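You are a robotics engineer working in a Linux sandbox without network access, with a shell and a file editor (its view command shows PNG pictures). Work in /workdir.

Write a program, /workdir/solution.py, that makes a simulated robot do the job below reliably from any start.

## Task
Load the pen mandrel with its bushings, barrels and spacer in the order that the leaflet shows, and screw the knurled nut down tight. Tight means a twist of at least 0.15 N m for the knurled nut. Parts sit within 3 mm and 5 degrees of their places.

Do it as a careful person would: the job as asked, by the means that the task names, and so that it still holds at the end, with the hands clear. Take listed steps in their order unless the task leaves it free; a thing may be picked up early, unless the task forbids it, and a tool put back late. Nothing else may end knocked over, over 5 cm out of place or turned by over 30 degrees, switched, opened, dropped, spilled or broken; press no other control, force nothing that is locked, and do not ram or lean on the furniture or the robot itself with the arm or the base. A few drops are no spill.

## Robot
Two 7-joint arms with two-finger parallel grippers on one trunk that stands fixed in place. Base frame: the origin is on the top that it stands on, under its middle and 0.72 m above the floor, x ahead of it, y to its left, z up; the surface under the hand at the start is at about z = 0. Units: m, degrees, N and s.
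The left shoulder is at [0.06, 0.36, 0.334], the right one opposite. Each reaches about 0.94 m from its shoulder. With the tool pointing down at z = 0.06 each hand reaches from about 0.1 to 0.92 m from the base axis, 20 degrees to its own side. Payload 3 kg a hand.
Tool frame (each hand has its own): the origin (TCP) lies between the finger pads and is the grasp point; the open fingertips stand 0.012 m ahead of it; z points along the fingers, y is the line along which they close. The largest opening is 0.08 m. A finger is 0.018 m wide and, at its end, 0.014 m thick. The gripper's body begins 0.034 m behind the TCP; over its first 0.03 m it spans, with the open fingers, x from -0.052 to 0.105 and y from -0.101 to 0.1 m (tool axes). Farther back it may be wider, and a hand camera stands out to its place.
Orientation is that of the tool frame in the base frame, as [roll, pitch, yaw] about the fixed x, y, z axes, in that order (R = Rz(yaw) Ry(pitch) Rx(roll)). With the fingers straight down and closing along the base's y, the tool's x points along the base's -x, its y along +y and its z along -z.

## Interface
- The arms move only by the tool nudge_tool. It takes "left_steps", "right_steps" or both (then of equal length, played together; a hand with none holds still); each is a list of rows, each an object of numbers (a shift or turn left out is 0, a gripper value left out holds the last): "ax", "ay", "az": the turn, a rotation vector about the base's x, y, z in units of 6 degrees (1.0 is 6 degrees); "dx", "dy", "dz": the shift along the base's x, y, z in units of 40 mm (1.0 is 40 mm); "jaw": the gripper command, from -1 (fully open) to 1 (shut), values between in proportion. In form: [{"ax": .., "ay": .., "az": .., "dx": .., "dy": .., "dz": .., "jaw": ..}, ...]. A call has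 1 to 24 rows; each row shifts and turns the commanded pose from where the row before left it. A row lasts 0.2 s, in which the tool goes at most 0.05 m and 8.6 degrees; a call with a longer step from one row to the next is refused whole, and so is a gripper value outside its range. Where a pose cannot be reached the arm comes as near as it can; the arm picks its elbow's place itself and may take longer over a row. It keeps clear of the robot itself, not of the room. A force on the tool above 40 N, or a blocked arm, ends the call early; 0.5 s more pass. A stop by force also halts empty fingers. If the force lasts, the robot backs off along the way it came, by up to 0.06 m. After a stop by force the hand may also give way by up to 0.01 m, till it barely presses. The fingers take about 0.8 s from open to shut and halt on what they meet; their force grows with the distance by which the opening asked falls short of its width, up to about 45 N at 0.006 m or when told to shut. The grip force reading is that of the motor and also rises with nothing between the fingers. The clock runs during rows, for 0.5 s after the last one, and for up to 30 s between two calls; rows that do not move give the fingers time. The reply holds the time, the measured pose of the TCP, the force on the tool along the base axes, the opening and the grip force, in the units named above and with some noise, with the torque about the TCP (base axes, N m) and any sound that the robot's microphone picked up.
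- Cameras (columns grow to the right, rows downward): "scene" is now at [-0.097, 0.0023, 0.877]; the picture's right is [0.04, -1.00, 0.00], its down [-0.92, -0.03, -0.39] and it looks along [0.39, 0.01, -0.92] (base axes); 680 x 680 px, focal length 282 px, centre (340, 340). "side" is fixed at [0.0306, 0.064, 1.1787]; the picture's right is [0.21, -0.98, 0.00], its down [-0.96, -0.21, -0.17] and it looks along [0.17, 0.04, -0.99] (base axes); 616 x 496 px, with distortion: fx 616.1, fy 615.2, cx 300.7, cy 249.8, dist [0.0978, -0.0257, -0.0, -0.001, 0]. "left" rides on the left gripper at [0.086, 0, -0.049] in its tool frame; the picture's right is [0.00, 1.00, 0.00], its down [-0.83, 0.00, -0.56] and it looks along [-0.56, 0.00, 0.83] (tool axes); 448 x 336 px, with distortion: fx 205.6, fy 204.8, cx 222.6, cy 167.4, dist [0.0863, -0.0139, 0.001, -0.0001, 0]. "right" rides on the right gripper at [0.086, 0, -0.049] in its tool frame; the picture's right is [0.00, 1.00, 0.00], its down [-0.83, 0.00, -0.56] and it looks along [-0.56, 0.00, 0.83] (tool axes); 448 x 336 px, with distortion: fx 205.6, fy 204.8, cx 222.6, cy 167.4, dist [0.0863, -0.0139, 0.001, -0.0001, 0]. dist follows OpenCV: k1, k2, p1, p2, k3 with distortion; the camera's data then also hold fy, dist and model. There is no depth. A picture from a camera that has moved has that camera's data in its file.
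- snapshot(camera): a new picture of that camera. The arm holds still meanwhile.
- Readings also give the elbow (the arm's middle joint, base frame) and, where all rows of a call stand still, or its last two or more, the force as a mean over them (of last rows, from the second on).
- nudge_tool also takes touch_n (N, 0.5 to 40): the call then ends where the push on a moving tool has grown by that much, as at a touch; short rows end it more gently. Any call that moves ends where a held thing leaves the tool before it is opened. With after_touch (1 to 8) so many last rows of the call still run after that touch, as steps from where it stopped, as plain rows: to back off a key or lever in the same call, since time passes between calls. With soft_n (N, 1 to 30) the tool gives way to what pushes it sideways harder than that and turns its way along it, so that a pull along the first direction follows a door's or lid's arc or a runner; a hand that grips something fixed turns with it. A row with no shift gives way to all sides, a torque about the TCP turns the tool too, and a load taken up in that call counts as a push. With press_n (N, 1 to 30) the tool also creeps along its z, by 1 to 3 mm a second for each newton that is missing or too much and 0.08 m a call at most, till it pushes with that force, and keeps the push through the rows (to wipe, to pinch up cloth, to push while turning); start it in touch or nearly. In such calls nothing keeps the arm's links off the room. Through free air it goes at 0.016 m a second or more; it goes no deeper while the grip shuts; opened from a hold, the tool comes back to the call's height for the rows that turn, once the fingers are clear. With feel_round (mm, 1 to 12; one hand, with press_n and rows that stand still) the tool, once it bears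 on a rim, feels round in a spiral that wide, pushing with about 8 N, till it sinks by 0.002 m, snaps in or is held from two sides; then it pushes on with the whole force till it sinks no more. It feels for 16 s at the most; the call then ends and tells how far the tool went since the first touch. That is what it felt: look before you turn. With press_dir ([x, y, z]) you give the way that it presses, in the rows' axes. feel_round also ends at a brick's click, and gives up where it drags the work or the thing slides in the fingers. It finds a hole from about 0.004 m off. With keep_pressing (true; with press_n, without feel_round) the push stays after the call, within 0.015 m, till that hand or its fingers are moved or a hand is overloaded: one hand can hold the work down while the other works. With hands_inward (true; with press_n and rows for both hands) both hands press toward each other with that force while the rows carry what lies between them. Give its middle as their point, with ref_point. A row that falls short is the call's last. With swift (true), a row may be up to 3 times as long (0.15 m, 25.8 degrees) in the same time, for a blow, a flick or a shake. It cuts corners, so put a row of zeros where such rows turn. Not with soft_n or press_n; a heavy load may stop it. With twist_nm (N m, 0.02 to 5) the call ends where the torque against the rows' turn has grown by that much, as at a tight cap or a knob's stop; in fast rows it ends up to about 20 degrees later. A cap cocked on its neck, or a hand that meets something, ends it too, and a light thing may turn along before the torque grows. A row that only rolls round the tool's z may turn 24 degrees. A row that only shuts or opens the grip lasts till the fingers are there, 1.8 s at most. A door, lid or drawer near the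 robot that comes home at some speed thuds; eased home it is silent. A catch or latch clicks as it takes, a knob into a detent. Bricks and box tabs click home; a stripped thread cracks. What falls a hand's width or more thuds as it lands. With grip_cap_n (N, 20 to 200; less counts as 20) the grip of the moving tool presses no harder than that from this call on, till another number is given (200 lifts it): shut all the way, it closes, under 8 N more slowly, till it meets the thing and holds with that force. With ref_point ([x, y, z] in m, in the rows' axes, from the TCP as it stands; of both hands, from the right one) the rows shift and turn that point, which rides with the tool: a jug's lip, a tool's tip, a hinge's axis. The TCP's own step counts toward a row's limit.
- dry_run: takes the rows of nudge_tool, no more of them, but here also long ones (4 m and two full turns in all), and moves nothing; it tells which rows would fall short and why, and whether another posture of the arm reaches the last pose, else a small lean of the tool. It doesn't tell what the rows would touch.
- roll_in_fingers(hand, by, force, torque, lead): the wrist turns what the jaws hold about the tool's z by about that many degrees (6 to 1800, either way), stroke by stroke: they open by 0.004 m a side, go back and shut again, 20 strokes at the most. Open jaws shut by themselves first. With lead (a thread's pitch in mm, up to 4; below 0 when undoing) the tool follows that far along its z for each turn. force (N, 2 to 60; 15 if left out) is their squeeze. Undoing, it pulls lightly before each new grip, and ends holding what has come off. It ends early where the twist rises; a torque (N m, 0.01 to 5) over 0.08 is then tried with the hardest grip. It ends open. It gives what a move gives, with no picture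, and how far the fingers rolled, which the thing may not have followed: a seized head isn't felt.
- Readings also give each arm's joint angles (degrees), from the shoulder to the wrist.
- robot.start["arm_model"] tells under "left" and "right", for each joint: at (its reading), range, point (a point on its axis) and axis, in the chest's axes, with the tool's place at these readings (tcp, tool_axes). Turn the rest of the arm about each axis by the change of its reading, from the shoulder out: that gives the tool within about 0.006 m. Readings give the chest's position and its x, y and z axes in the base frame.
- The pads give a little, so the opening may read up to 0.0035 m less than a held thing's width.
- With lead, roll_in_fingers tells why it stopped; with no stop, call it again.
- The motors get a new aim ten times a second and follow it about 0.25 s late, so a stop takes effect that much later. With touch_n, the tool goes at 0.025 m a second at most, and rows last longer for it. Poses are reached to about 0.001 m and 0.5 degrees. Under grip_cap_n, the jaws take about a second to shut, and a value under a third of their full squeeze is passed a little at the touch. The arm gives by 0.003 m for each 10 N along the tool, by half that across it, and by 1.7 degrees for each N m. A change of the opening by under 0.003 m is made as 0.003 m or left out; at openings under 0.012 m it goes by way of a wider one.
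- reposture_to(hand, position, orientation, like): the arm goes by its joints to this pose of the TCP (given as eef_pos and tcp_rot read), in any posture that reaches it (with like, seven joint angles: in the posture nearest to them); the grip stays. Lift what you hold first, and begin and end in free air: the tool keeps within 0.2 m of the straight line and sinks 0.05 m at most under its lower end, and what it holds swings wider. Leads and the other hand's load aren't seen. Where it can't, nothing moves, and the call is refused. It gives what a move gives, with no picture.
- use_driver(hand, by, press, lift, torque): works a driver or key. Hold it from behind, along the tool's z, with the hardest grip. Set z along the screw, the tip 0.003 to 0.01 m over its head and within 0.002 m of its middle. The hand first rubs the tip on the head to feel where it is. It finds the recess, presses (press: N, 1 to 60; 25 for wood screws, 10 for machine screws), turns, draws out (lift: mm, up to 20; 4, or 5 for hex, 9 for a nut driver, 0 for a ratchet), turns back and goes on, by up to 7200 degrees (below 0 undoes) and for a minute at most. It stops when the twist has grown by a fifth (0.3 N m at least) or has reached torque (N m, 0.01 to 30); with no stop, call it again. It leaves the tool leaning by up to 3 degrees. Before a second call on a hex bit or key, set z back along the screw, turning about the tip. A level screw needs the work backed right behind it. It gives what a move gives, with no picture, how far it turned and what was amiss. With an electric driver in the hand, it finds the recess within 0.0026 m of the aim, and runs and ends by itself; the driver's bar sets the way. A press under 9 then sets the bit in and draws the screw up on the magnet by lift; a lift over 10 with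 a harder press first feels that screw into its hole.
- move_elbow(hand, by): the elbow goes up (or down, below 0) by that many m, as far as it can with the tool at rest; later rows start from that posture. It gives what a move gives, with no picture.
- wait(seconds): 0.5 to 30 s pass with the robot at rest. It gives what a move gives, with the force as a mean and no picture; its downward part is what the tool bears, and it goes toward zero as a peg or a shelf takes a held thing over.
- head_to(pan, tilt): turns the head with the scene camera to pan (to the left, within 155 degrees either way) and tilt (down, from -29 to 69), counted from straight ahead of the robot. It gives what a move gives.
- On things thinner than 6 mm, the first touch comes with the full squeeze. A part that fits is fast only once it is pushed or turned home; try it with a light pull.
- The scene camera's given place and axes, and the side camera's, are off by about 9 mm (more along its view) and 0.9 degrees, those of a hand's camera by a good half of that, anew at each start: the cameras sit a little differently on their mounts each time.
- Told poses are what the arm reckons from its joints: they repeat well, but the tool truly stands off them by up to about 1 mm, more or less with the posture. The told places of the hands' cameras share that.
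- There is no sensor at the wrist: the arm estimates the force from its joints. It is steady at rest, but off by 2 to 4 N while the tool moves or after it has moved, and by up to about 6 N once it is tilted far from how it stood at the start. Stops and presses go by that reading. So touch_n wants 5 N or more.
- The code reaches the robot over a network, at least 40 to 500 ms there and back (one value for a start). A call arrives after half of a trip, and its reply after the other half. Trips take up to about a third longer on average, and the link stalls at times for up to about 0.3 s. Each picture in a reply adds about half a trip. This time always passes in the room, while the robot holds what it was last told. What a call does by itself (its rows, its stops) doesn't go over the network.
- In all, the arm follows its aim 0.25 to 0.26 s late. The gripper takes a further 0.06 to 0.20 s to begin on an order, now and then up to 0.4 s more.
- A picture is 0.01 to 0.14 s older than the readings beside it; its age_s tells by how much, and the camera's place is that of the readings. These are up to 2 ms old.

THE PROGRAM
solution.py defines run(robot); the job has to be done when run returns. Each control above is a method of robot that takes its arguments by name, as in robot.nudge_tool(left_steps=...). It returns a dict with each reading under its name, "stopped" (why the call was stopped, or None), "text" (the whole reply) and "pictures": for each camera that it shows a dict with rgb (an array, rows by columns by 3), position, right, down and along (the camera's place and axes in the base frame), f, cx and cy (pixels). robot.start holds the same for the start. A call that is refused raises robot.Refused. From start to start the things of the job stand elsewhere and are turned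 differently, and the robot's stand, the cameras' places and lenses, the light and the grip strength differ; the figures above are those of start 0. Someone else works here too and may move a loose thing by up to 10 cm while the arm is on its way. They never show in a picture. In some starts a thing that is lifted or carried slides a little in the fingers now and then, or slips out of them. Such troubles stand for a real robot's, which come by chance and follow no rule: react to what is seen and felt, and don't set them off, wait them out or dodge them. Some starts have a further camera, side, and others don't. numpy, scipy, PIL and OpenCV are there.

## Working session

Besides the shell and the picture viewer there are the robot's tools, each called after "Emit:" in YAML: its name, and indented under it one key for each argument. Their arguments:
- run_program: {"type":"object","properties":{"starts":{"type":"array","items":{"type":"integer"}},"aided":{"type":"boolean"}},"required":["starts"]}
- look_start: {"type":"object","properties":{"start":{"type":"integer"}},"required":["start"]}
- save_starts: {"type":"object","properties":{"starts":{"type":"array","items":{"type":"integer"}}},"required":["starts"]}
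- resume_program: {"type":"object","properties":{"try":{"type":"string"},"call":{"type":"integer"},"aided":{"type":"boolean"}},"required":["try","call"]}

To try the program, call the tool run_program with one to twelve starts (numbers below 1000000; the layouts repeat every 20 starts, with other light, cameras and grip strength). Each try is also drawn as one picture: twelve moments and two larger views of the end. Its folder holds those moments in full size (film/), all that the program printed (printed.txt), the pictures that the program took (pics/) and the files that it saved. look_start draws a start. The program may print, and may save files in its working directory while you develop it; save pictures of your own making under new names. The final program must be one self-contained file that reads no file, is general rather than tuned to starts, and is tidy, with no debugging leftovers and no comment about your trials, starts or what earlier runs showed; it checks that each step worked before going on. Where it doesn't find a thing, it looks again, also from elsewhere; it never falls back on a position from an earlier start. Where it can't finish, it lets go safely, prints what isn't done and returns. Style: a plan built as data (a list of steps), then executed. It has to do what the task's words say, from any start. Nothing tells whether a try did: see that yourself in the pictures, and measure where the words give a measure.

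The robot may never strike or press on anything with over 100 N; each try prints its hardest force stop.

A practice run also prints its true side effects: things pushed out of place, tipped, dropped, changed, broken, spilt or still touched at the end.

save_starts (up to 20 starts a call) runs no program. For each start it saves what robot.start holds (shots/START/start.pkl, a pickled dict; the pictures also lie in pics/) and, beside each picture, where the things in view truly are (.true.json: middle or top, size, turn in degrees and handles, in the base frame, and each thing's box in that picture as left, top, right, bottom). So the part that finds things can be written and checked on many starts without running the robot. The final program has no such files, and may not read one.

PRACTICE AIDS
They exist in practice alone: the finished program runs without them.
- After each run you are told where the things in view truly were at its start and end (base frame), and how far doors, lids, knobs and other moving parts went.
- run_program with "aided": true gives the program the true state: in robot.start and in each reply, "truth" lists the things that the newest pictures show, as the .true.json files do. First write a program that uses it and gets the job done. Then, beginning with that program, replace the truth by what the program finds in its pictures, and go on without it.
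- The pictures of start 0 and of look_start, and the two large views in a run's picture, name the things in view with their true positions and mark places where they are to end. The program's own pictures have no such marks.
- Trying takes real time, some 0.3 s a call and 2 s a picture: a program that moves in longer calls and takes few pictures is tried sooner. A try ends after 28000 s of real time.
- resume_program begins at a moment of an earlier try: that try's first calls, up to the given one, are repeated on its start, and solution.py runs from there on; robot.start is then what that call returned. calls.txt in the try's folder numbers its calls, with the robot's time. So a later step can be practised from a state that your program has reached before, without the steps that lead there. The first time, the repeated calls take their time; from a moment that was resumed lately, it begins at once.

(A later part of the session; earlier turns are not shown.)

```bash
cd /workdir && ls && wc -l src/*.py dev/*.py && cat dev/mk.sh && cat src/00_head.py src/10_geom.py
```

```text
dev
pics
runs
shots
solution.py
src
start0
    55 src/00_head.py
   238 src/10_geom.py
   111 src/20_view.py
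    47 src/25_scene.py
    82 src/27_calib.py
   192 src/30_parts.py
   149 src/40_arm.py
   105 src/45_grasps.py
   460 src/50_job.py
    32 dev/aid.py
    46 dev/base.py
    12 dev/c1.py
    48 dev/cal.py
    59 dev/cal2.py
    28 dev/cam.py
    36 dev/collect.py
    27 dev/d1.py
    23 dev/d2.py
    10 dev/d3.py
    15 dev/d4.py
    12 dev/d5.py
    23 dev/data.py
    27 dev/e1.py
    17 dev/e2.py
    25 dev/e3.py
    21 dev/e4.py
    32 dev/feas.py
    41 dev/feas2.py
    30 dev/feas3.py
    22 dev/findbase.py
    22 dev/geo.py
    21 dev/kin.py
    19 dev/leaf.py
    46 dev/log.py
    14 dev/montage.py
    77 dev/p1.py
    19 dev/rodlook.py
    11 dev/show.py
     8 dev/sim.py
    10 dev/t1.py
    12 dev/t2.py
    12 dev/t3.py
    19 dev/t4.py
    15 dev/t5.py
    11 dev/t6.py
    17 dev/t7.py
    14 dev/v1.py
     8 dev/v2.py
    18 dev/v3.py
    17 dev/v4.py
     8 dev/v5.py
    16 dev/v6.py
  2439 total
#!/bin/bash
cd /workdir; cat src/*.py "$@" > solution.py && python -c "import solution" && python -m pyflakes solution.py 2>/dev/null | head
"""Load the pen mandrel in the leaflet's order and screw the knurled nut down tight.

Lengths are in metres and angles in degrees. A pose is [x, y, z, yaw, tilt]: the place of the
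TCP, the heading of the hand's camera, and the lean of the tool about the line along which the
fingers close (0 is straight down, above 0 the camera's side rises).
"""

from dataclasses import dataclass, replace
from functools import cache

import cv2
import numpy as np
from scipy.ndimage import gaussian_filter1d, map_coordinates, maximum_filter, uniform_filter1d
from scipy.optimize import least_squares, linear_sum_assignment
from scipy.spatial.transform import Rotation


# ------------------------------------------------------------------------------------------
# The things of the job
# ------------------------------------------------------------------------------------------

@dataclass(frozen=True)
class Kind:
    name: str
    width: float
    height: float
    square: bool
    colour: tuple               # how much lighter, redder and yellower than the bench it looks
    colour_spread: tuple
    hub: float = 0.0            # the height of a narrow hub at its lower end

    def underside(self, bore):
        """How far the part reaches below its centre when its bore points this way."""
        return (self.height * abs(bore[2]) + self.width * np.hypot(*bore[:2])) / 2


STEEL = Kind("steel bushing", 0.013, 0.014, False, (0.15, 0.12, -0.08), (0.55, 0.07, 0.13))
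WALNUT = Kind("long walnut barrel", 0.021, 0.053, True, (-0.25, 0.38, 0.05), (0.35, 0.08, 0.12))
BRASS = Kind("brass bushing", 0.016, 0.012, False, (0.1, 0.30, 0.48), (0.6, 0.10, 0.26))
MAPLE = Kind("short maple barrel", 0.021, 0.041, True, (0.5, 0.24, 0.05), (0.35, 0.07, 0.12))
SPACER = Kind("spacer", 0.017, 0.012, False, (-0.5, 0.13, -0.11), (0.45, 0.07, 0.11))
NUT = Kind("knurled nut", 0.024, 0.014, False, (0.15, 0.32, 0.55), (0.6, 0.10, 0.30), 0.004)
KINDS = (STEEL, WALNUT, BRASS, MAPLE, SPACER, NUT)
BORE, HUB_WIDTH = 0.007, 0.014

FOOT = np.array([0.078, 0.112, 0.020])      # the mandrel's wooden foot
COLLAR_TOP = 0.034
ROD_TOP = 0.188
ROD_RADIUS = 0.0031
LEAFLET_WIDTH, LEAFLET_LENGTH, LEAFLET_LEAN, LEAFLET_DEPTH = 0.42, 0.297, 27.0, 0.193

UP = np.array([0.0, 0.0, 1.0])
FINGERTIP = 0.012                           # how far the fingertips stand ahead of the TCP
TRAVEL_HEIGHT = 0.255                       # the longest part clears the rod at this height


# ------------------------------------------------------------------------------------------
# Geometry: poses, the arms' chains and what they must keep clear of
# ------------------------------------------------------------------------------------------

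def turn(axis, degrees):
    """Rotation matrices about one axis, for any array of angles."""
    angle = np.radians(np.asarray(degrees, float))[..., None, None]
    cross = np.cross(np.eye(3), axis)
    return np.eye(3) + np.sin(angle) * cross + (1 - np.cos(angle)) * (cross @ cross)


def tool_axes(pose):
    return turn(UP, pose[..., 3]) @ turn([0, 1, 0], 180 + pose[..., 4])


def heading(degrees):
    return turn(UP, degrees)[..., 0]


def wrap(degrees, period=360):
    return (degrees + period / 2) % period - period / 2


def raised(pose, by):
    return pose + np.multiply.outer(by, [0, 0, 1, 0, 0])


def backed_off(pose, height):
    """The pose drawn back till the TCP is that high, on a slant of half the tool's tilt."""
    along = tool_axes(pose * [1, 1, 1, 1, 0.5])[..., 2]
    moved = np.array(pose, float)
    moved[..., :3] += along * ((height - moved[..., 2]) / along[..., 2])[..., None]
    return moved


def between(start, goal, fractions, pivot=None):
    """Poses from start to goal: on a straight line, or swung round the pivot."""
    start, goal = np.broadcast_arrays(start, goal)
    poses = start + np.multiply.outer(fractions, goal - start)
    if pivot is not None:
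        ends = [np.log((p[..., :2] - pivot[:2]) @ [1, 1j]) for p in (start, goal)]
        arm = np.exp(ends[0] + np.multiply.outer(fractions, ends[1] - ends[0]))
        poses[..., 0], poses[..., 1] = pivot[0] + arm.real, pivot[1] + arm.imag
    return poses


def box(centre, size, axes=np.eye(3), radius=0.0):
    """An obstacle: a box, grown all round by the radius."""
    return np.array(centre, float), axes, np.array(size) / 2, radius


def capsule(a, b, radius):
    a, b = np.array(a, float), np.array(b, float)
    axes = Rotation.align_vectors([b - a], [UP])[0].as_matrix()
    return box((a + b) / 2, [0, 0, np.linalg.norm(b - a)], axes, radius)


def grown(obstacles, by):
    return [(centre, axes, half, radius + by) for centre, axes, half, radius in obstacles]


def distance(points, obstacles):
    """Distance from each point to the nearest obstacle, below 0 inside one."""
    points = np.asarray(points)
    nearest = np.full(points.shape[:-1], np.inf)
    for centre, axes, half, radius in obstacles:
        out = np.abs((points - centre) @ axes) - half
        gap = np.linalg.norm(np.maximum(out, 0), axis=-1) + np.minimum(out.max(-1), 0)
        nearest = np.minimum(nearest, gap - radius)
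    return nearest


def gripper_spheres(opening):
    """Spheres [x, y, z, radius] in the tool frame that cover the hand; the fingers' six come first."""
    fingers = [[0, side * (opening / 2 + out), z, radius] for side in (1, -1)
               for out, z, radius in ((0.007, 0.003, 0.010), (0.012, -0.012, 0.012), (0.016, -0.027, 0.013))]
    body = ([[0, y, -0.055, 0.023] for y in np.linspace(-0.082, 0.082, 11)]
            + [[0, y, -0.087, 0.031] for y in np.linspace(-0.074, 0.074, 7)])
    back = [[-0.037, y, z, 0.018] for y in (-0.009, 0.009) for z in (-0.059, -0.078)]
    camera = [[0.092, 0, -0.066, 0.020], [0.062, 0, -0.088, 0.014], [0.038, 0, -0.100, 0.015]]
    wrist = [[0, 0.058, -0.125, 0.036], [0, -0.070, -0.112, 0.022], [0, 0, -0.130, 0.046],
             [0, 0, -0.165, 0.048], [0, 0, -0.207, 0.052], [0, 0, -0.245, 0.048]]
    return np.array(fingers + body + back + camera + wrist)


def clearance(centres, radii, obstacles):
    """The least gap between an arm's spheres and the obstacles or, fingers aside, the bench."""
    return np.minimum((distance(centres, obstacles) - radii).min(-1), (centres[..., 2] - radii)[..., 6:].min(-1))


class Chain:
    """One arm's kinematics, for many postures at once."""

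    def __init__(self, model, chest):
        self.at, self.limits = np.array(model["at"]), np.array(model["range"])
        self.points = np.array(model["point"]) + chest
        self.axes = np.array(model["axis"]) / np.linalg.norm(model["axis"], axis=1)[:, None]
        self.tcp = np.array(model["tcp"]) + chest
        self.tool = Rotation.from_matrix(np.array(model["tool_axes"]).T).as_matrix()
        self.shoulder = self.points[0]

    def forward(self, joints):
        """The TCP, the tool's axes, and each joint's point and axis."""
        rotation = np.broadcast_to(np.eye(3), joints.shape[:-1] + (3, 3))
        shift, points, axes = np.zeros(3), [], []
        for i, (point, axis) in enumerate(zip(self.points, self.axes)):
            points.append(rotation @ point + shift)
            axes.append(rotation @ axis)
            rotation = rotation @ turn(axis, joints[..., i] - self.at[i])
            shift = points[-1] - rotation @ point
        return rotation @ self.tcp + shift, rotation @ self.tool, np.stack(points, -2), np.stack(axes, -2)

    def track(self, joints, poses, swivel=0.0):
        """The postures along paths of poses, with the least joint motion as the arm picks them, and
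        the degrees that each has to spare at the joints' ends. A swivel, in degrees of joint motion
        for each pose, takes the elbow round the line from shoulder to wrist meanwhile."""
        joints = np.broadcast_to(joints, poses.shape[1:-1] + (7,))
        drift = np.zeros(joints.shape) + [-1, 0, 1, 0, 0, 0, 0]
        postures, spare = [], []
        for pose, wanted in zip(poses, tool_axes(poses)):
            for correction in range(3):
                tcp, tool, points, axes = self.forward(joints)
                error = np.concatenate([pose[..., :3] - tcp, np.cross(tool, wanted, axis=-2).sum(-1) / 2], -1)
                rates = np.concatenate([np.cross(axes, tcp[..., None, :] - points), axes], -1)
                gram = np.swapaxes(rates, -1, -2) @ rates + 1e-4 * np.eye(6)
                joints = joints + np.degrees(rates @ np.linalg.solve(gram, error[..., None]))[..., 0]
                if correction == 0 and np.any(swivel):
                    idle = np.linalg.svd(rates)[0][..., 6]
                    drift = idle * np.where(np.sum(idle * drift, -1) < 0, -1, 1)[..., None]
                    joints = joints + drift * np.asarray(swivel)[..., None]
            room = np.minimum(joints - self.limits[:, 0], self.limits[:, 1] - joints).min(-1)
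            room = np.minimum(room, ELBOW_SWING - np.degrees(np.arcsin(np.abs(axes[..., 3, 2]))))
            spare.append(np.where(np.linalg.norm(error, axis=-1) < 0.003, room, -90))
            postures.append(joints)
        return np.array(postures), np.array(spare)

    def spheres(self, joints, opening):
        """Centres and radii of spheres that cover the arm from the fingers up to the upper arm."""
        tcp, tool, points, axes = self.forward(joints)
        hand = gripper_spheres(opening)
        upper, elbow, wrist = points[..., 2, :], points[..., 3, :], points[..., 5, :]
        elbow_axis, wrist_axis, forearm = axes[..., 3, :], axes[..., 5, :], axes[..., 4, :]
        forearm = forearm * np.sign(np.sum(forearm * (elbow - wrist), -1))[..., None]
        flange = tcp - 0.2 * tool[..., 2]
        links = [((wrist + flange) / 2, 0.054), (wrist, 0.055),
                 (wrist + 0.04 * wrist_axis, 0.055), (wrist + 0.08 * wrist_axis, 0.052),
                 (wrist + 0.08 * forearm + 0.08 * wrist_axis, 0.04),
                 (wrist + 0.15 * forearm + 0.06 * wrist_axis, 0.045),
                 (wrist + 0.23 * forearm, 0.06), (wrist + 0.31 * forearm, 0.06),
                 (elbow + 0.05 * elbow_axis, 0.062), (elbow - 0.05 * elbow_axis, 0.062),
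                 (0.25 * self.shoulder + 0.75 * upper, 0.062), (0.55 * self.shoulder + 0.45 * upper, 0.062)]
        centres = np.concatenate([tcp[..., None, :] + hand[:, :3] @ np.swapaxes(tool, -1, -2),
                                  np.stack([centre for centre, _ in links], -2)], -2)
        return centres, np.r_[hand[:, 3], [radius + 0.006 for _, radius in links]]

    def stand(self):
        """The arm's foot and column."""
        foot = self.shoulder * [1, 1, 0]
        return [capsule(foot - 0.05 * UP, foot + 0.01 * UP, 0.073), capsule(foot, foot + 0.24 * UP, 0.060),
                box(foot + [-0.058, 0, 0.009], [0.186, 0.175, 0.018]),
                capsule(foot + [-0.06, 0, 0.05], foot + [0, 0, 0.07], 0.07)]

    def body(self, joints):
        """The arm above its column, as obstacles."""
        across = 0.06 * self.forward(joints)[3][1]
        centres, radii = self.spheres(joints, 0.08)
        return ([capsule(self.shoulder - across, self.shoulder + across, 0.064)]
                + [capsule(self.shoulder + side * across, self.shoulder - 0.15 * UP, 0.060) for side in (1, -1)]
                + [box(centre, [0, 0, 0], radius=radius + 0.01) for centre, radius in zip(centres, radii)
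                   if radius > 0.039]
                + [box(centres[:6].mean(0) + 0.06 * UP, [0, 0, 0], radius=0.115)])


LEAST_CLEARANCE, JOINT_MARGIN = 0.003, 2.0
ELBOW_SWING = 32        # with its elbow swung out farther, an arm does not keep to the planned posture
CAMERA_POST = [capsule([0, 0, -0.05], [0, 0, 0.05], 0.059), box([-0.028, 0, 0.108], [0.20, 0.066, 0.036]),
               capsule([0.015, 0, 0.11], [-0.16, 0, 0.85], 0.025), capsule([-0.02, 0, 0.25], [-0.16, 0, 0.85], 0.045)]
BENCH = box([0.27, 0, 0], [0.76, 0.84, 0])
WALL_AND_SHELF = [box([0.87, 0, 0.5], [0.4, 3, 2]), box([0.72, 0, 0.59], [0.38, 3, 0.14])]


@dataclass
class Reach:
    """A way to bring a hand to a pose: across to the hover pose, into a posture, then down."""
    choice: int
    pose: np.ndarray
    hover: np.ndarray
    posture: np.ndarray
    clearance: float
    merit: float
    from_parking: bool = False


def find_reaches(chain, joints, start, poses, hovers, merits, opening, obstacles):
    """The ways in which an arm can get to one of these poses untouched, best first."""
    hand = gripper_spheres(opening)
    way_down = between(hovers, poses, np.linspace(0, 1, 13))
    spread = hand[:, :3] @ np.swapaxes(tool_axes(poses), -1, -2)
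    room = np.full(len(poses), np.inf)
    for level in way_down[::-1]:
        free = room > LEAST_CLEARANCE
        room[free] = np.minimum(room[free], clearance(level[free, None, :3] + spread[free], hand[:, 3], obstacles))
    order = np.argsort(-(merits + worth(room)))
    order = order[room[order] > LEAST_CLEARANCE]
    reaches = []
    for batch in np.array_split(order, 1 + len(order) // 32):
        if len(batch) == 0 or (reaches and reaches[0].merit > merits[batch[0]] + worth(room[batch[0]])):
            break
        across, spare = chain.track(joints, between(start, hovers[batch], np.linspace(0, 1, 19)[1:], chain.shoulder))
        gap = clearance(*chain.spheres(across[2::3], opening), obstacles).min(0)
        usable = (spare.min(0) > JOINT_MARGIN) & (gap > LEAST_CLEARANCE)
        if not usable.any():
            continue
        batch, arrival = batch[usable], across[-1][usable]
        swivelled, spare = chain.track(arrival, np.tile(hovers[batch], (8, 2, 1, 1)), np.array([[-12.0], [12.0]]))
        swivelled, spare = swivelled[1::2], np.minimum.accumulate(spare)[1::2]
        postures = np.concatenate([arrival[None], swivelled.reshape(8, -1, 7)])
        spare = np.concatenate([np.full((1, len(batch)), 90), spare.reshape(8, -1)])
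        down, spare_down = chain.track(postures, np.repeat(way_down[:, None, batch], 9, 1))
        spare = np.minimum(spare, spare_down.min(0))
        gap = clearance(*chain.spheres(down[[0, 3, 6, 8, 10, 11, 12]], opening), obstacles).min(0)
        gap = np.minimum(gap, room[batch])
        merit = (merits[batch] + worth(gap) + 0.3 * np.minimum(spare, 10) - 3
                 - 0.01 * np.abs(postures - arrival).max(-1) - (postures[..., 2] / 35) ** 2)
        merit[(spare < JOINT_MARGIN) | (gap < LEAST_CLEARANCE)] = -np.inf
        for column, (row, index) in enumerate(zip(merit.argmax(0), batch)):
            if np.isfinite(merit[row, column]):
                reaches.append(Reach(index, poses[index], hovers[index], postures[row, column],
                                     gap[row, column], merit[row, column]))
        reaches.sort(key=lambda reach: -reach.merit)
    return reaches


def worth(gap):
    """What a clearance counts for in a reach's merit: much while it is small, nothing more once ample."""
    return np.interp(gap, [0, 0.010, 0.020, 0.035], [-40, -10, -3, 0])
```

```bash
cd /workdir && cat src/20_view.py src/25_scene.py src/27_calib.py
```

```text
# ------------------------------------------------------------------------------------------
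# Pictures
# ------------------------------------------------------------------------------------------

FINGER_BOXES = [(0.006, 0.0, [0.020, 0.014, 0.022]), (0.012, -0.014, [0.022, 0.019, 0.016]),
                (0.016, -0.035, [0.024, 0.026, 0.030])]     # how far out, how far along, size


def camera_axes(picture):
    return Rotation.from_matrix(np.array([picture["right"], picture["down"], picture["along"]]).T).as_matrix()


class View:
    """A picture and its camera. A hand's camera is placed by the hand's reading and its mount."""

    def __init__(self, picture, arm=None):
        self.rgb = picture["rgb"].astype(np.float32)
        red, green, blue = np.moveaxis(np.log(self.rgb + 8), -1, 0)
        self.light, self.redness, self.yellowness = (red + green + blue) / 3, red - green, green - blue
        self.size = np.array(self.rgb.shape[1::-1])
        self.focal = np.array([picture["f"], picture.get("fy", picture["f"])])
        self.middle = np.array([picture["cx"], picture["cy"]])
        self.distortion = np.array(picture.get("dist", np.zeros(5)), float)
        self.place, self.axes = np.array(picture["position"], float), camera_axes(picture)
        self.fingers = []
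        if arm:
            self.tcp, self.tool, self.opening = arm.position, self.axes @ arm.camera_axes.T, arm.opening
            self.fingers = [box(self.tcp + self.tool @ [0, side * (self.opening / 2 + out), z], size, self.tool)
                            for side in (1, -1) for out, z, size in FINGER_BOXES]
            self.told = self.tcp + self.tool @ arm.camera_place, self.axes
            self.remount(arm.mount)

    def remount(self, mount):
        """Shift and turn the camera from its told place, in its own axes."""
        place, axes = self.told
        self.place, self.axes = place + axes @ mount[:3], axes @ Rotation.from_rotvec(mount[3:]).as_matrix()
        return self

    def project(self, points):
        local = np.reshape(points - self.place, (-1, 3)) @ self.axes
        x, y = local.T[:2] / np.maximum(local[:, 2], 1e-3)
        k1, k2, p1, p2, k3 = self.distortion
        r2 = np.minimum(x * x + y * y, 3.0)
        gain = 1 + r2 * (k1 + r2 * (k2 + r2 * k3)) + 2 * (p2 * x + p1 * y)
        pixels = np.stack([x * gain + r2 * p2, y * gain + r2 * p1], -1) * self.focal + self.middle
        return pixels.reshape(np.shape(points)[:-1] + (2,))

    def shows(self, pixels, margin=2):
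        return ((pixels > margin) & (pixels < self.size - 1 - margin)).all(-1)

    def sees(self, points):
        """Which points lie in the picture and are not hidden by the camera's own fingers."""
        return self.shows(self.project(points)) & ~hidden(self.place, points, self.fingers)

    def study(self, obstacles, bench=None):
        """Work out the layers in which parts are sought: the colours against the bench's, and where
        the picture is clear of the fingers and of these obstacles."""
        pixels = np.stack(np.meshgrid(*[np.arange(1.5, length, 4) for length in self.size]), -1)
        flat = cv2.undistortPoints((pixels.reshape(-1, 1, 2) - self.middle) / self.focal, np.eye(3), self.distortion)
        rays = np.dstack([flat.reshape(pixels.shape), np.ones(pixels.shape[:2])]) @ self.axes.T
        ground = self.place + rays * (self.place[2] - 0.003) / np.maximum(-rays[..., 2:], 0.1)
        clear = ~hidden(self.place, ground, self.fingers + grown(obstacles, 0.003))
        colours = np.dstack([self.light, self.redness, self.yellowness])
        on_bench = colours[2::4, 2::4][clear & (distance(ground, [BENCH]) < 0.01)]
        self.bench = np.median(on_bench, axis=0) if bench is None or (obstacles and len(on_bench) > 1000) else bench
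        clear = cv2.resize(clear.astype(np.float32), self.size, interpolation=cv2.INTER_LINEAR)
        self.layers = np.dstack([cv2.GaussianBlur(colours - self.bench, (0, 0), 0.5), np.float32(clear > 0.7)])
        return self


def hidden(eye, points, obstacles):
    """Which points have an obstacle between them and the eye."""
    rays = np.reshape(points - eye, (-1, 3))
    blocked = np.zeros(len(rays), bool)
    for obstacle in obstacles:
        centre, axes, half, radius = obstacle
        origin, local = (eye - centre) @ axes, rays @ axes + 1e-12
        sides = np.copysign(half + radius, local)
        enter, leave = np.maximum(((-sides - origin) / local).max(1), 0), np.minimum(((sides - origin) / local).min(1), 1)
        near = np.flatnonzero((enter < leave) & ~blocked)
        inside = eye + rays[near] * np.linspace(enter[near], leave[near], 7)[1:-1, :, None]
        blocked[near] = distance(inside, [obstacle]).min(0) < 1e-6
    return blocked.reshape(np.shape(points)[:-1])


def sample(image, pixels):
    """The image's values at an array of pixels [column, row]; outside the image they are 0."""
    flat = np.reshape(pixels, (-1, 2))
    sheet = np.zeros((len(flat) // 512 + 1, 512, 2), np.float32)
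    sheet.reshape(-1, 2)[:len(flat)] = flat
    values = cv2.remap(image, sheet, None, cv2.INTER_LINEAR).reshape((-1,) + image.shape[2:])
    return values[:len(flat)].reshape(np.shape(pixels)[:-1] + image.shape[2:])


def grid(centre, half, step, z=0.0):
    """Points of a level rectangle, with x along the first axis and y along the second."""
    along, across = [np.arange(-round(extent / step), round(extent / step) + 1) * step for extent in np.broadcast_to(half, 2)]
    return np.stack(np.broadcast_arrays(centre[0] + along[:, None], centre[1] + across, z), -1)


def search(score, start, steps, counts, rounds=3):
    """The best-scoring values on a grid round the start, then on ever finer grids round the best."""
    best, steps = np.array(start, float), np.array(steps, float)
    for _ in range(rounds):
        axes = [value + step * np.arange(-count, count + 1) for value, step, count in zip(best, steps, counts)]
        trials = np.stack(np.meshgrid(*axes), -1).reshape(-1, len(best))
        scores = np.concatenate([score(batch) for batch in np.array_split(trials, 1 + len(trials) // 500)])
        best, steps, counts = trials[scores.argmax()], steps / 2.5, np.minimum(counts, 2)
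    return best, scores.max()


def frame(width, length, inset, count=12):
    """Points round a rectangle about the origin, that far inside its edges."""
    along = np.linspace(-0.45, 0.45, count)
    return np.concatenate([np.c_[0 * along + side * (width / 2 - inset), along * length] for side in (1, -1)]
                          + [np.c_[along * width, 0 * along + side * (length / 2 - inset)] for side in (1, -1)])


def standing_out(view, image, inside, outside):
    """How much higher the image is at the inside points than at the outside ones."""
    inner, outer = view.project(inside), view.project(outside)
    step = sample(image, inner) - sample(image, outer)
    return np.mean(step * view.shows(inner) * view.shows(outer), -1)


def placed(points, places):
    """Points of a thing's own frame in the base frame, for each place [x, y, yaw] of the thing."""
    return points @ np.swapaxes(turn(UP, places[..., 2]), -1, -2) + places[..., None, :] * [1, 1, 0]


def find_foot(view, start=(0.27, 0.0, 0.0), steps=(0.01, 0.01, 15), counts=(22, 45, 6)):
    """The rough place [x, y, yaw] of the mandrel's foot, a wooden slab on the green bench."""
    bench = grid(start, 0.18, 0.01)
    bench = np.median(sample(view.redness, view.project(bench[view.sees(bench)])))
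    wood = cv2.GaussianBlur(np.clip((view.redness - bench) / 0.4, 0, 1), (0, 0), 1)
    rings = [np.pad(frame(*FOOT[:2], inset * steps[0], 6), ((0, 0), (0, 1)), constant_values=FOOT[2]) for inset in (1.2, -1.4)]
    place, score = search(lambda places: standing_out(view, wood, *[placed(ring, places) for ring in rings]),
                          start, steps, counts, 4)
    return place if score > 0.5 else None


def find_leaflet(views, start=(0.47, 0.0, 0.0), steps=(0.012, 0.015, 4), counts=(10, 32, 7)):
    """The place [x, y, yaw] of the lower edge of the leaflet, a white card that leans back."""
    slope = turn([0, 1, 0], LEAFLET_LEAN)
    rings = [(frame(LEAFLET_LENGTH, LEAFLET_WIDTH, inset) + [LEAFLET_LENGTH / 2, 0]) @ slope.T[[2, 1]]
             for inset in (0.006, -0.006)]
    whites = [cv2.GaussianBlur(np.log(cv2.morphologyEx(view.rgb.min(2), cv2.MORPH_CLOSE, np.ones((5, 5))) + 8), (0, 0), 1)
              for view in views]
    place, score = search(lambda places: sum(standing_out(view, white, *[placed(ring, places) for ring in rings])
                                             for view, white in zip(views, whites)), start, steps, counts)
    return place if score > 0.25 else None


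def leaflet_obstacle(place):
    axes = turn(UP, place[2]) @ turn([0, 1, 0], LEAFLET_LEAN)
    return box(place * [1, 1, 0] + axes @ [0.06, 0, LEAFLET_LENGTH / 2], [0.12, LEAFLET_WIDTH, LEAFLET_LENGTH], axes, 0.004)


# ------------------------------------------------------------------------------------------
# Calibration: where a hand's camera sits, from its finger pads and the mandrel's foot
# ------------------------------------------------------------------------------------------

PAD_FRONT, PAD_TOP = 0.0088, -0.0062                # a pad's faces, in the tool frame
PAD_FRONT_WIDTH, PAD_TOP_WIDTH = 0.0095, 0.0080


def pad_edges(view):
    """The edges between the dark pads and the light fingers, as pairs of end points."""
    front, top = view.opening / 2 + PAD_FRONT_WIDTH, view.opening / 2 + PAD_TOP_WIDTH
    edges = np.array([[[PAD_FRONT, front, 0.006], [PAD_FRONT, front, -0.004]],
                      [[0.006, top, PAD_TOP], [-0.006, top, PAD_TOP]]])
    return view.tcp + np.concatenate([edges[:, ::-1], edges * [1, -1, 1]]) @ view.tool.T


def foot_edges(place):
    """The upper edges of the foot, as pairs of end points."""
    corners = placed(np.array([[1, 1, 2], [-1, 1, 2], [-1, -1, 2], [1, -1, 2]]) * FOOT / 2, place)
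    following = np.roll(corners, -1, 0)
    return np.stack([0.92 * corners + 0.08 * following, 0.08 * corners + 0.92 * following], 1)


def along_edges(view, edges):
    """Pixels along each edge, and the way to its right in the picture."""
    fractions = np.linspace(0, 1, 10)[:, None]
    pixels = view.project(edges[..., :1, :] * (1 - fractions) + edges[..., 1:, :] * fractions)
    onward = np.gradient(pixels, axis=-2)
    return pixels, onward[..., ::-1] * [-1, 1] / (np.linalg.norm(onward, axis=-1, keepdims=True) + 1e-9)


def snap(view, image, edges, reach):
    """Where the image falls most steeply across each edge: pixels, their normals and the drop there."""
    pixels, normals = along_edges(view, edges)
    offsets = np.arange(-reach, reach + 0.01, 0.1)
    profiles = sample(image, pixels[..., None, :] + offsets[:, None] * normals[..., None, :])
    slopes = -10 * gaussian_filter1d(uniform_filter1d(profiles, 3, 1, mode="nearest"), 6, order=1, mode="nearest")
    best = offsets[slopes.argmax(-1)]
    return pixels + best[..., None] * normals, normals, slopes.max(-1) * view.shows(pixels) * (np.abs(best) < reach - 0.3)


def fit_camera(views, foot):
    """The mount of the camera that took these views, and the foot's place; None if they don't fit."""
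    def pads_stand_out(shifts):
        total = 0
        for view in views:
            pixels, normals = along_edges(view, pad_edges(view) - (shifts @ view.axes.T)[:, None, None])
            sides = [sample(-view.light, pixels + step * normals) for step in (-8, -2.5, 2.5)]
            total = total + np.minimum(np.minimum(sides[0], sides[1]) - sides[2], 0.8).mean((1, 2))
        return total

    def misses(values):
        result = [values[3:6] * 60]
        for view, (pads, sides) in zip(views, found):
            view.remount(values[:6])
            for edges, (pixels, normals, weights) in ((pad_edges(view), pads), (foot_edges(values[6:]), sides)):
                result.append((np.sum((along_edges(view, edges)[0] - pixels) * normals, -1) * weights).ravel())
        return np.concatenate(result)

    for view in views:
        view.remount(np.zeros(6))
    mount = np.r_[search(pads_stand_out, np.zeros(3), [0.002] * 3, [8] * 3)[0], 0, 0, 0]
    places = [find_foot(view.remount(mount), foot, [0.005, 0.005, 6], [12, 12, 3]) for view in views]
    if sum(place is not None for place in places) < 3:
        return None
    views, places = zip(*[(view, place) for view, place in zip(views, places) if place is not None])
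    values = np.r_[mount, np.median(places, axis=0)]
    for reach in (5, 3, 2, 2):
        found = []
        for view in views:
            view.remount(values[:6])
            edges = foot_edges(values[6:])
            outline = np.cross(edges[:, 1] - edges[:, 0], view.place - edges[:, 0])[:, 2] > 0
            *pads, pad_drop = snap(view, -view.light, pad_edges(view), reach)
            *sides, side_drop = snap(view, view.redness, edges, reach)
            found.append([(*pads, 0.4 * (pad_drop > 0.1)), (*sides, (side_drop > 0.05) & outline[:, None] & view.sees(edges).all(1)[:, None])])
        fit = least_squares(misses, values, loss="soft_l1", f_scale=0.3, x_scale=[1e-3] * 8 + [0.3])
        values = fit.x
    misfit = np.abs(fit.fun[fit.fun != 0])
    return (values[:6], values[6:]) if len(misfit) > 120 and np.median(misfit) < 0.3 else None
```

```bash
cd /workdir && cat src/30_parts.py src/40_arm.py
```

```text
# ------------------------------------------------------------------------------------------
# Finding the parts
# ------------------------------------------------------------------------------------------

@dataclass(eq=False)
class Part:
    """A loose part. Its lean is 0 when it stands, 90 when its top points along its yaw, 180 on its head."""
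    kind: Kind
    centre: np.ndarray
    yaw: float = 0.0
    lean: float = 0.0
    score: float = 0.0

    @property
    def axes(self):
        return turn(UP, self.yaw) @ turn([0, 1, 0], self.lean)

    @property
    def floor(self):
        """The height of what it rests on."""
        return self.centre[2] - self.kind.underside(self.axes[:, 2])

    @property
    def obstacle(self):
        return box(self.centre, [self.kind.width, self.kind.width, self.kind.height], self.axes)


def prism_edges(width, low, high, sides):
    """A prism's lower, upper and upright edges, each as its ends and the normals of the faces that meet in it."""
    normals = heading(np.arange(sides) * 360 / sides)
    before = np.roll(normals, 1, 0)
    corners = (normals + before) * width / 2 / (1 + normals[0] @ before[0])
    following, up = np.roll(corners, -1, 0), np.tile(UP, (sides, 1))
    return [np.stack(edge, 1) for edge in ((corners + low * UP, following + low * UP, normals, -up),
                                           (corners + high * UP, following + high * UP, normals, up),
                                           (corners + low * UP, corners + high * UP, normals, before))]


@cache
def shape_of(kind):
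    """In a part's own frame: pieces of its edges [middle, extent, normal, other normal] and
    points of its skin [point, normal]."""
    half, sides = kind.height / 2, 4 if kind.square else 14
    edges = prism_edges(kind.width, kind.hub - half, half, sides)
    rims = prism_edges(BORE, -half, half, 8)[:2] + prism_edges(HUB_WIDTH, -half, half, 10)[:bool(kind.hub)]
    edges = np.concatenate(edges + [rim[:, [0, 1, 3, 3]] for rim in rims])
    pieces = []
    for a, b, *normals in edges:
        count = int(np.linalg.norm(b - a) / 0.0075) + 1
        pieces += [[a + (b - a) * (i + 0.5) / count, (b - a) / count, *normals] for i in range(count)]
    around = heading(np.arange(0, 360, 90 if kind.square else 45))
    skin = ([[out * (kind.width + BORE) / 4 + end * half * UP, end * UP] for out in around for end in (1, -1)]
            + [[out * kind.width / 2 + along * half * UP, out] for out in around for along in (-0.4, 0.4)])
    return np.array(pieces), np.array(skin)


CONTRAST_WEIGHTS = np.float32([1, 2.5, 1.5])    # of lightness, redness and yellowness


def edge_evidence(view, centres, pieces, reach):
    """For each placing: the contrast across its edges and the tint just outside its outline, with weights."""
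    points = centres[:, None] + pieces[:, :, 0]
    smooth = np.abs(np.sum(pieces[0, :, 2] * pieces[0, :, 3], -1) - 0.9) < 0.05
    one, other = np.einsum("hpk,hpnk->nhp", view.place - points, pieces[:, :, 2:]) > 0
    starts, ends = view.project(points - pieces[:, :, 1] / 2), view.project(points + pieces[:, :, 1] / 2)
    middles, lengths = (starts + ends) / 2, np.linalg.norm(ends - starts, axis=-1) + 1e-6
    outward = (ends - starts)[..., ::-1] * [-1, 1] / lengths[..., None]
    outward *= np.sign(np.sum(outward * (middles - view.project(centres)[:, None]), -1, keepdims=True))
    step = max(0.9, reach * view.focal[0] / np.linalg.norm(view.place - centres[0]))
    inner, outer, beyond = [sample(view.layers, middles + out * outward) for out in (-step, step, step + 1.5)]
    clear = inner[..., 3] * outer[..., 3]
    contrast = np.sqrt((inner - outer)[..., :3] ** 2 @ CONTRAST_WEIGHTS ** 2)
    tint = np.sqrt(beyond[..., 1:3] ** 2 @ CONTRAST_WEIGHTS[1:] ** 2)
    return [(clear * np.log1p(contrast / 0.15), lengths * np.where(smooth, one ^ other, one | other) * (0.15 + 0.85 * clear)),
            (np.minimum(tint, 0.35), lengths * (one ^ other) * beyond[..., 3])]


def face_evidence(view, kind, centres, skin, bores):
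    """For each placing: how far what faces upward is from the kind's colour, and how far an upright
    bore is from being dark, with weights."""
    spots = centres[:, None] + skin[:, :, 0]
    seen = sample(view.layers, view.project(spots))
    facing = np.einsum("hpk,hpk->hp", view.place - spots, skin[:, :, 1]) > 0
    weights = facing * seen[..., 3] * np.maximum(skin[:, :, 1, 2], 0)
    miss = np.sum(((seen[..., :3] - kind.colour) / kind.colour_spread) ** 2, -1)
    mouth = sample(view.layers, view.project(centres + bores * np.sign(bores[:, 2:]) * kind.height / 2))
    return [(np.log1p(miss / 2) - 1, weights),
            (np.clip(mouth[:, :1] - seen[..., 0] + 0.2, 0, 0.6), weights * mouth[:, 3:] * (np.abs(bores[:, 2:]) > 0.7))]


def likeness(kind, centres, axes, views, reach):
    """How well parts with these centres and axes fit the views, their edges to within the reach.
    A true part scores 1 or more."""
    pieces, skin = [(shape.reshape(-1, 3) @ np.swapaxes(axes, -1, -2)).reshape((-1,) + shape.shape) for shape in shape_of(kind)]
    sums = sum(np.array([[np.sum(values * weights, 1), weights.sum(1)] for values, weights in
                         edge_evidence(view, centres, pieces, reach) + face_evidence(view, kind, centres, skin, axes[..., 2])])
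               for view in views)
    contrast, tint, miscolour, pale_bore = sums[:, 0] / (sums[:, 1] + [[5], [1], [0.5], [0.5]])
    return contrast - tint - 0.3 * miscolour - 1.2 * pale_bore - 0.2


def best_views(views, point, count=3):
    """The views that show a point from near and from above, the best first."""
    ring = point + 0.009 * heading(np.arange(0, 360, 45))
    merits = [(view.place[2] / np.linalg.norm(view.place - point) ** 2, sample(view.layers, view.project(ring))[:, 3].mean(), view)
              for view in views if np.linalg.norm((view.place - point)[:2]) < min(0.3, 1.8 * view.place[2])]
    return [view for merit, clear, view in sorted(merits, key=lambda m: -m[0] * m[1]) if clear > 0.7][:count]


def fit_part(part, views, span, turns=False):
    """The part moved by up to the span, and if told so turned at will, to where it fits the views best."""
    def score(reach):
        return lambda places: likeness(part.kind, np.c_[places[:, :2], np.full(len(places), part.centre[2])],
                                       turn(UP, places[:, 2]) @ turn([0, 1, 0], part.lean), views, reach)

    period = (360 if part.kind.hub else 180) if 0 < part.lean < 180 else 90 * part.kind.square
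    step, yaw_step = (0.004, 12) if span > 0.01 else (0.002, 12 if part.kind.square else 22.5)
    count, yaw_count = int(np.ceil(span / step)), int(np.ceil(period / yaw_step / 2)) if turns else int(period > 0)
    place, value = search(score(0.7 * step), [*part.centre[:2], part.yaw], [step, step, yaw_step], [count, count, yaw_count], 1)
    while step > 0.0004 and value > 0.4:
        step, yaw_step = step / 2.5, yaw_step / 2.5
        place, value = search(score(max(0.7 * step, 0.0006)), place, [step, step, yaw_step], [2, 2, 2 * (period > 0)], 1)
    return replace(part, centre=np.r_[place[:2], part.centre[2]], yaw=place[2], score=value)


def oddness(view):
    """How much each pixel differs from its surroundings."""
    window = 2 * int(0.04 * view.focal[0] / view.place[2] / 4) + 1
    small = np.uint8(np.clip(view.layers[2::4, 2::4, :3] * view.layers[2::4, 2::4, 3:] * 80 + 128, 0, 255))
    around = cv2.resize((np.float32(cv2.medianBlur(small, window)) - 128) / 80, view.size)
    return np.sqrt((view.layers[..., :3] - around) ** 2 @ CONTRAST_WEIGHTS ** 2)


def find_spots(views, points):
    """The points of a grid, 2 mm apart, at which something small stands out in the views; the clearest first."""
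    total = weight = 0.0
    for view in views:
        pixels = view.project(points)
        clear = sample(view.layers, pixels)[..., 3] * (view.place[2] / np.linalg.norm(points - view.place, axis=-1)) ** 3
        total, weight = total + clear * np.minimum(sample(oddness(view), pixels), 0.8), weight + clear
    total, weight = [cv2.GaussianBlur(layer, (0, 0), 1.6) for layer in (total, weight)]
    odd = cv2.GaussianBlur(total / (weight + 0.15), (0, 0), 1.2)
    peaks = (odd == maximum_filter(odd, 9)) & (odd > 0.17)
    return points[peaks][np.argsort(-odd[peaks])]


def guesses_at(spot, floor, kinds, views):
    """Parts of each kind and in each posture that might be at a spot, fitted to the views."""
    views = best_views(views, spot)
    if not views:
        return []
    patch = grid(spot, 0.004, 0.002, spot[2])
    colour = np.median([sample(view.layers, view.project(patch)) for view in views], axis=(0, 1, 2))
    guesses = []
    for kind in kinds:
        if np.linalg.norm(((colour[:3] - kind.colour) / kind.colour_spread)[1:]) < 3.2:
            for lean in (0, 90, 180)[:2 + bool(kind.hub)]:
                rest = np.r_[spot[:2], floor + (kind.width if lean == 90 else kind.height) / 2]
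                guesses.append(fit_part(Part(kind, rest, 0, lean), views, (0.028 if lean else 0.016) if kind.square else 0.006, True))
    return guesses


LEAST_SCORE, UNSEEN_SCORE, KNOWN_BONUS, STANDING_BONUS = 0.7, 1.1, 0.25, 0.08


def find_parts(views, points, wanted, known):
    """The loose parts of the wanted kinds: those known before, where the views bear them out or
    don't show their places, and those newly seen at the points of a grid."""
    ranked = []
    for part in known:
        others = grown([other.obstacle for other in known if other is not part], 0.005)
        showing = [view for view in best_views(views, part.centre) if not hidden(view.place, part.centre, others)]
        part = fit_part(part, showing, 0.004) if showing else part
        ranked.append((part.score + KNOWN_BONUS / len(showing) ** 2 if showing else UNSEEN_SCORE, part))
    for spot in find_spots(views, points):
        if not any(part.score > 1.25 and distance(spot, [part.obstacle]) < 0.002 for _, part in ranked[len(known):]):
            ranked += [(guess.score + STANDING_BONUS * (guess.lean == 0), guess)
                       for guess in guesses_at(spot, spot[2] - 0.010, set(wanted), views)]
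    places = []     # for each place, the best guess of all and the best of each kind
    for rank, part in sorted(ranked, key=lambda entry: -entry[0]):
        core = part.centre + np.outer([-0.3, 0, 0.3], part.axes[:, 2]) * part.kind.height
        eyes = [] if part in known else [view.place for view in best_views(views, part.centre)]
        taken = [guesses for leader, guesses in places if distance(core, [leader.obstacle]).min() < part.kind.width / 4]
        if taken:
            taken[0].setdefault(part.kind, (rank, part))
        elif not eyes or not all(hidden(eye, part.centre, grown([leader.obstacle for leader, _ in places], 0.005)) for eye in eyes):
            places.append((part, {part.kind: (rank, part)}))
    gains = np.array([[max(guesses.get(kind, [0])[0] - LEAST_SCORE, 0) for _, guesses in places] for kind in wanted])
    return [places[place][1][wanted[slot]][1] for slot, place in zip(*linear_sum_assignment(gains, maximize=True))
            if gains[slot, place] > 0]


# ------------------------------------------------------------------------------------------
# The arms
# ------------------------------------------------------------------------------------------

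class Trouble(Exception):
    """A step did not work."""


class Link:
    """The line to the robot; it keeps the newest readings."""

    def __init__(self, robot):
        self.robot, self.readings = robot, robot.start

    def call(self, control, **arguments):
        try:
            reply = getattr(self.robot, control)(**arguments)
        except self.robot.Refused as refusal:
            raise Trouble(f"{control} was refused: {refusal}") from refusal
        if "left_eef_pos" in reply:
            self.readings = reply
        return reply


def rows_along(positions, attitudes):
    """Rows for nudge_tool that lead from the first place and attitude through the others."""
    attitudes = Rotation.from_matrix(attitudes)
    turns = (attitudes[1:] * attitudes[:-1].inv()).as_rotvec(degrees=True) / 6
    shifts = np.diff(positions, axis=0) / 0.04
    return [dict(zip(("dx", "dy", "dz", "ax", "ay", "az"), row)) for row in np.c_[shifts, turns].tolist()]


class Arm:
    def __init__(self, link, side):
        self.link, self.side = link, side
        start = link.readings
        self.chain = Chain(start["arm_model"][side], np.array(start["chest position"]))
        self.camera_place = (start["pictures"][side]["position"] - self.position) @ self.axes
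        self.camera_axes = self.axes.T @ camera_axes(start["pictures"][side])
        self.mount = np.zeros(6)        # how the camera truly sits off its told place
        self.bench = None               # the bench's colour in its camera
        self.last_yaw = 0.0             # keeps count of whole turns
        self.aim = self.position, self.axes
        self.trail = []                 # the way back to the parking place
        mirror = 1 if side == "left" else -1
        self.parking = np.array([0.38, 0.50 * mirror, 0.38, 24 * mirror, 0])
        self.parked = np.array([-24, -38, 0, 147, 0, 71, 0], float)

    def reading(self, name):
        return np.array(self.link.readings[f"{self.side}_{name}"], float)

    @property
    def position(self):
        return self.reading("eef_pos")

    @property
    def axes(self):
        return Rotation.from_euler("xyz", self.reading("tcp_rot"), degrees=True).as_matrix()

    @property
    def joints(self):
        return self.reading("joint angles")

    @property
    def opening(self):
        return float(self.reading("gripper_width"))

    @property
    def pose(self):
        x, y, z = self.axes.T
        yaw = self.last_yaw + wrap(np.degrees(np.arctan2(-y[0], y[1])) - self.last_yaw)
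        return np.r_[self.position, yaw, np.degrees(np.arctan2(x[2], -z[2]))]

    def look(self):
        return View(self.link.call("snapshot", camera=self.side)["pictures"][self.side], self)

    def control(self, name, **arguments):
        """A control that moves this arm by itself."""
        reply = self.link.call(name, hand=self.side, **arguments)
        self.aim = self.position, self.axes
        return reply

    def play(self, positions, attitudes, **options):
        """Lead the tool through places and attitudes, a row each; tells why it was stopped, if it was."""
        for first in range(0, len(positions), 22):
            places, axes = positions[first:first + 22], attitudes[first:first + 22]
            rows = rows_along(np.vstack([self.aim[0], places]), np.concatenate([self.aim[1][None], axes]))
            stopped = self.link.call("nudge_tool", **{f"{self.side}_steps": rows + [{}]}, **options)["stopped"]
            self.last_yaw = self.pose[3]
            if stopped or np.linalg.norm(self.position - places[-1]) > 0.004:
                self.aim = self.position, self.axes
                return stopped or "it fell short"
            self.aim = places[-1], axes[-1]
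        return None

    def try_move(self, goal, pivot=None, pace=0.04, **options):
        fine = between(self.pose, goal, np.linspace(0, 1, 21), pivot)
        length = np.linalg.norm(np.diff(fine[:, :3], axis=0), axis=1).max() * 20
        count = int(max(length / pace, np.linalg.norm(fine[-1, 3:] - fine[0, 3:]) / 7)) + 1
        poses = between(self.pose, goal, np.arange(1, count + 1) / count, pivot)
        return self.play(poses[:, :3], tool_axes(poses), **options)

    def move(self, goal, pivot=None, pace=0.04, **options):
        stopped = self.try_move(goal, pivot, pace, **options)
        if stopped:
            raise Trouble(f"the {self.side} hand did not get where it was sent: {stopped}")

    def shift(self, steps, **options):
        """Shift the tool from its aim by these steps, a row each."""
        return self.play(self.aim[0] + np.cumsum(steps, axis=0), np.tile(self.aim[1], (len(steps), 1, 1)), **options)

    def sink(self, by, pace=0.01, **options):
        """Straight down, or up for a value below 0."""
        count = int(abs(by) / pace) + 1
        return self.shift([-by / count * UP] * count, **options)

    def set_opening(self, opening):
        self.link.call("nudge_tool", **{f"{self.side}_steps": [{"jaw": float(1 - opening / 0.04)}]})

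    def swivel(self, posture):
        """Change the posture in small steps, so that the tool hardly stirs."""
        start, (position, axes) = self.joints, self.aim
        place = dict(position=position.tolist(),
                     orientation=Rotation.from_matrix(axes).as_euler("xyz", degrees=True).tolist())
        count = int(np.ceil((np.abs(posture - start).max() - 4) / 25))
        for step in range(1, count + 1):
            like = start + (posture - start) * step / count
            stopped = self.control("reposture_to", like=like.tolist(), **place)["stopped"]
            if stopped:
                raise Trouble(f"the {self.side} arm could not change its posture: {stopped}")
            self.aim = position, axes

    def travel(self, hover, posture, pace=0.04):
        """Across to a hover pose, swinging round the shoulder, and into a posture."""
        self.trail.append([self.pose, self.joints, None])
        self.move(hover, self.chain.shoulder, pace)
        self.trail[-1][2] = self.joints
        self.swivel(posture)

    def retrace(self):
        """Undo the last travel."""
        pose, posture, arrival = self.trail[-1]
        if arrival is not None:
            self.swivel(arrival)
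        self.move(pose, self.chain.shoulder)
        self.swivel(posture)
        self.trail.pop()
```

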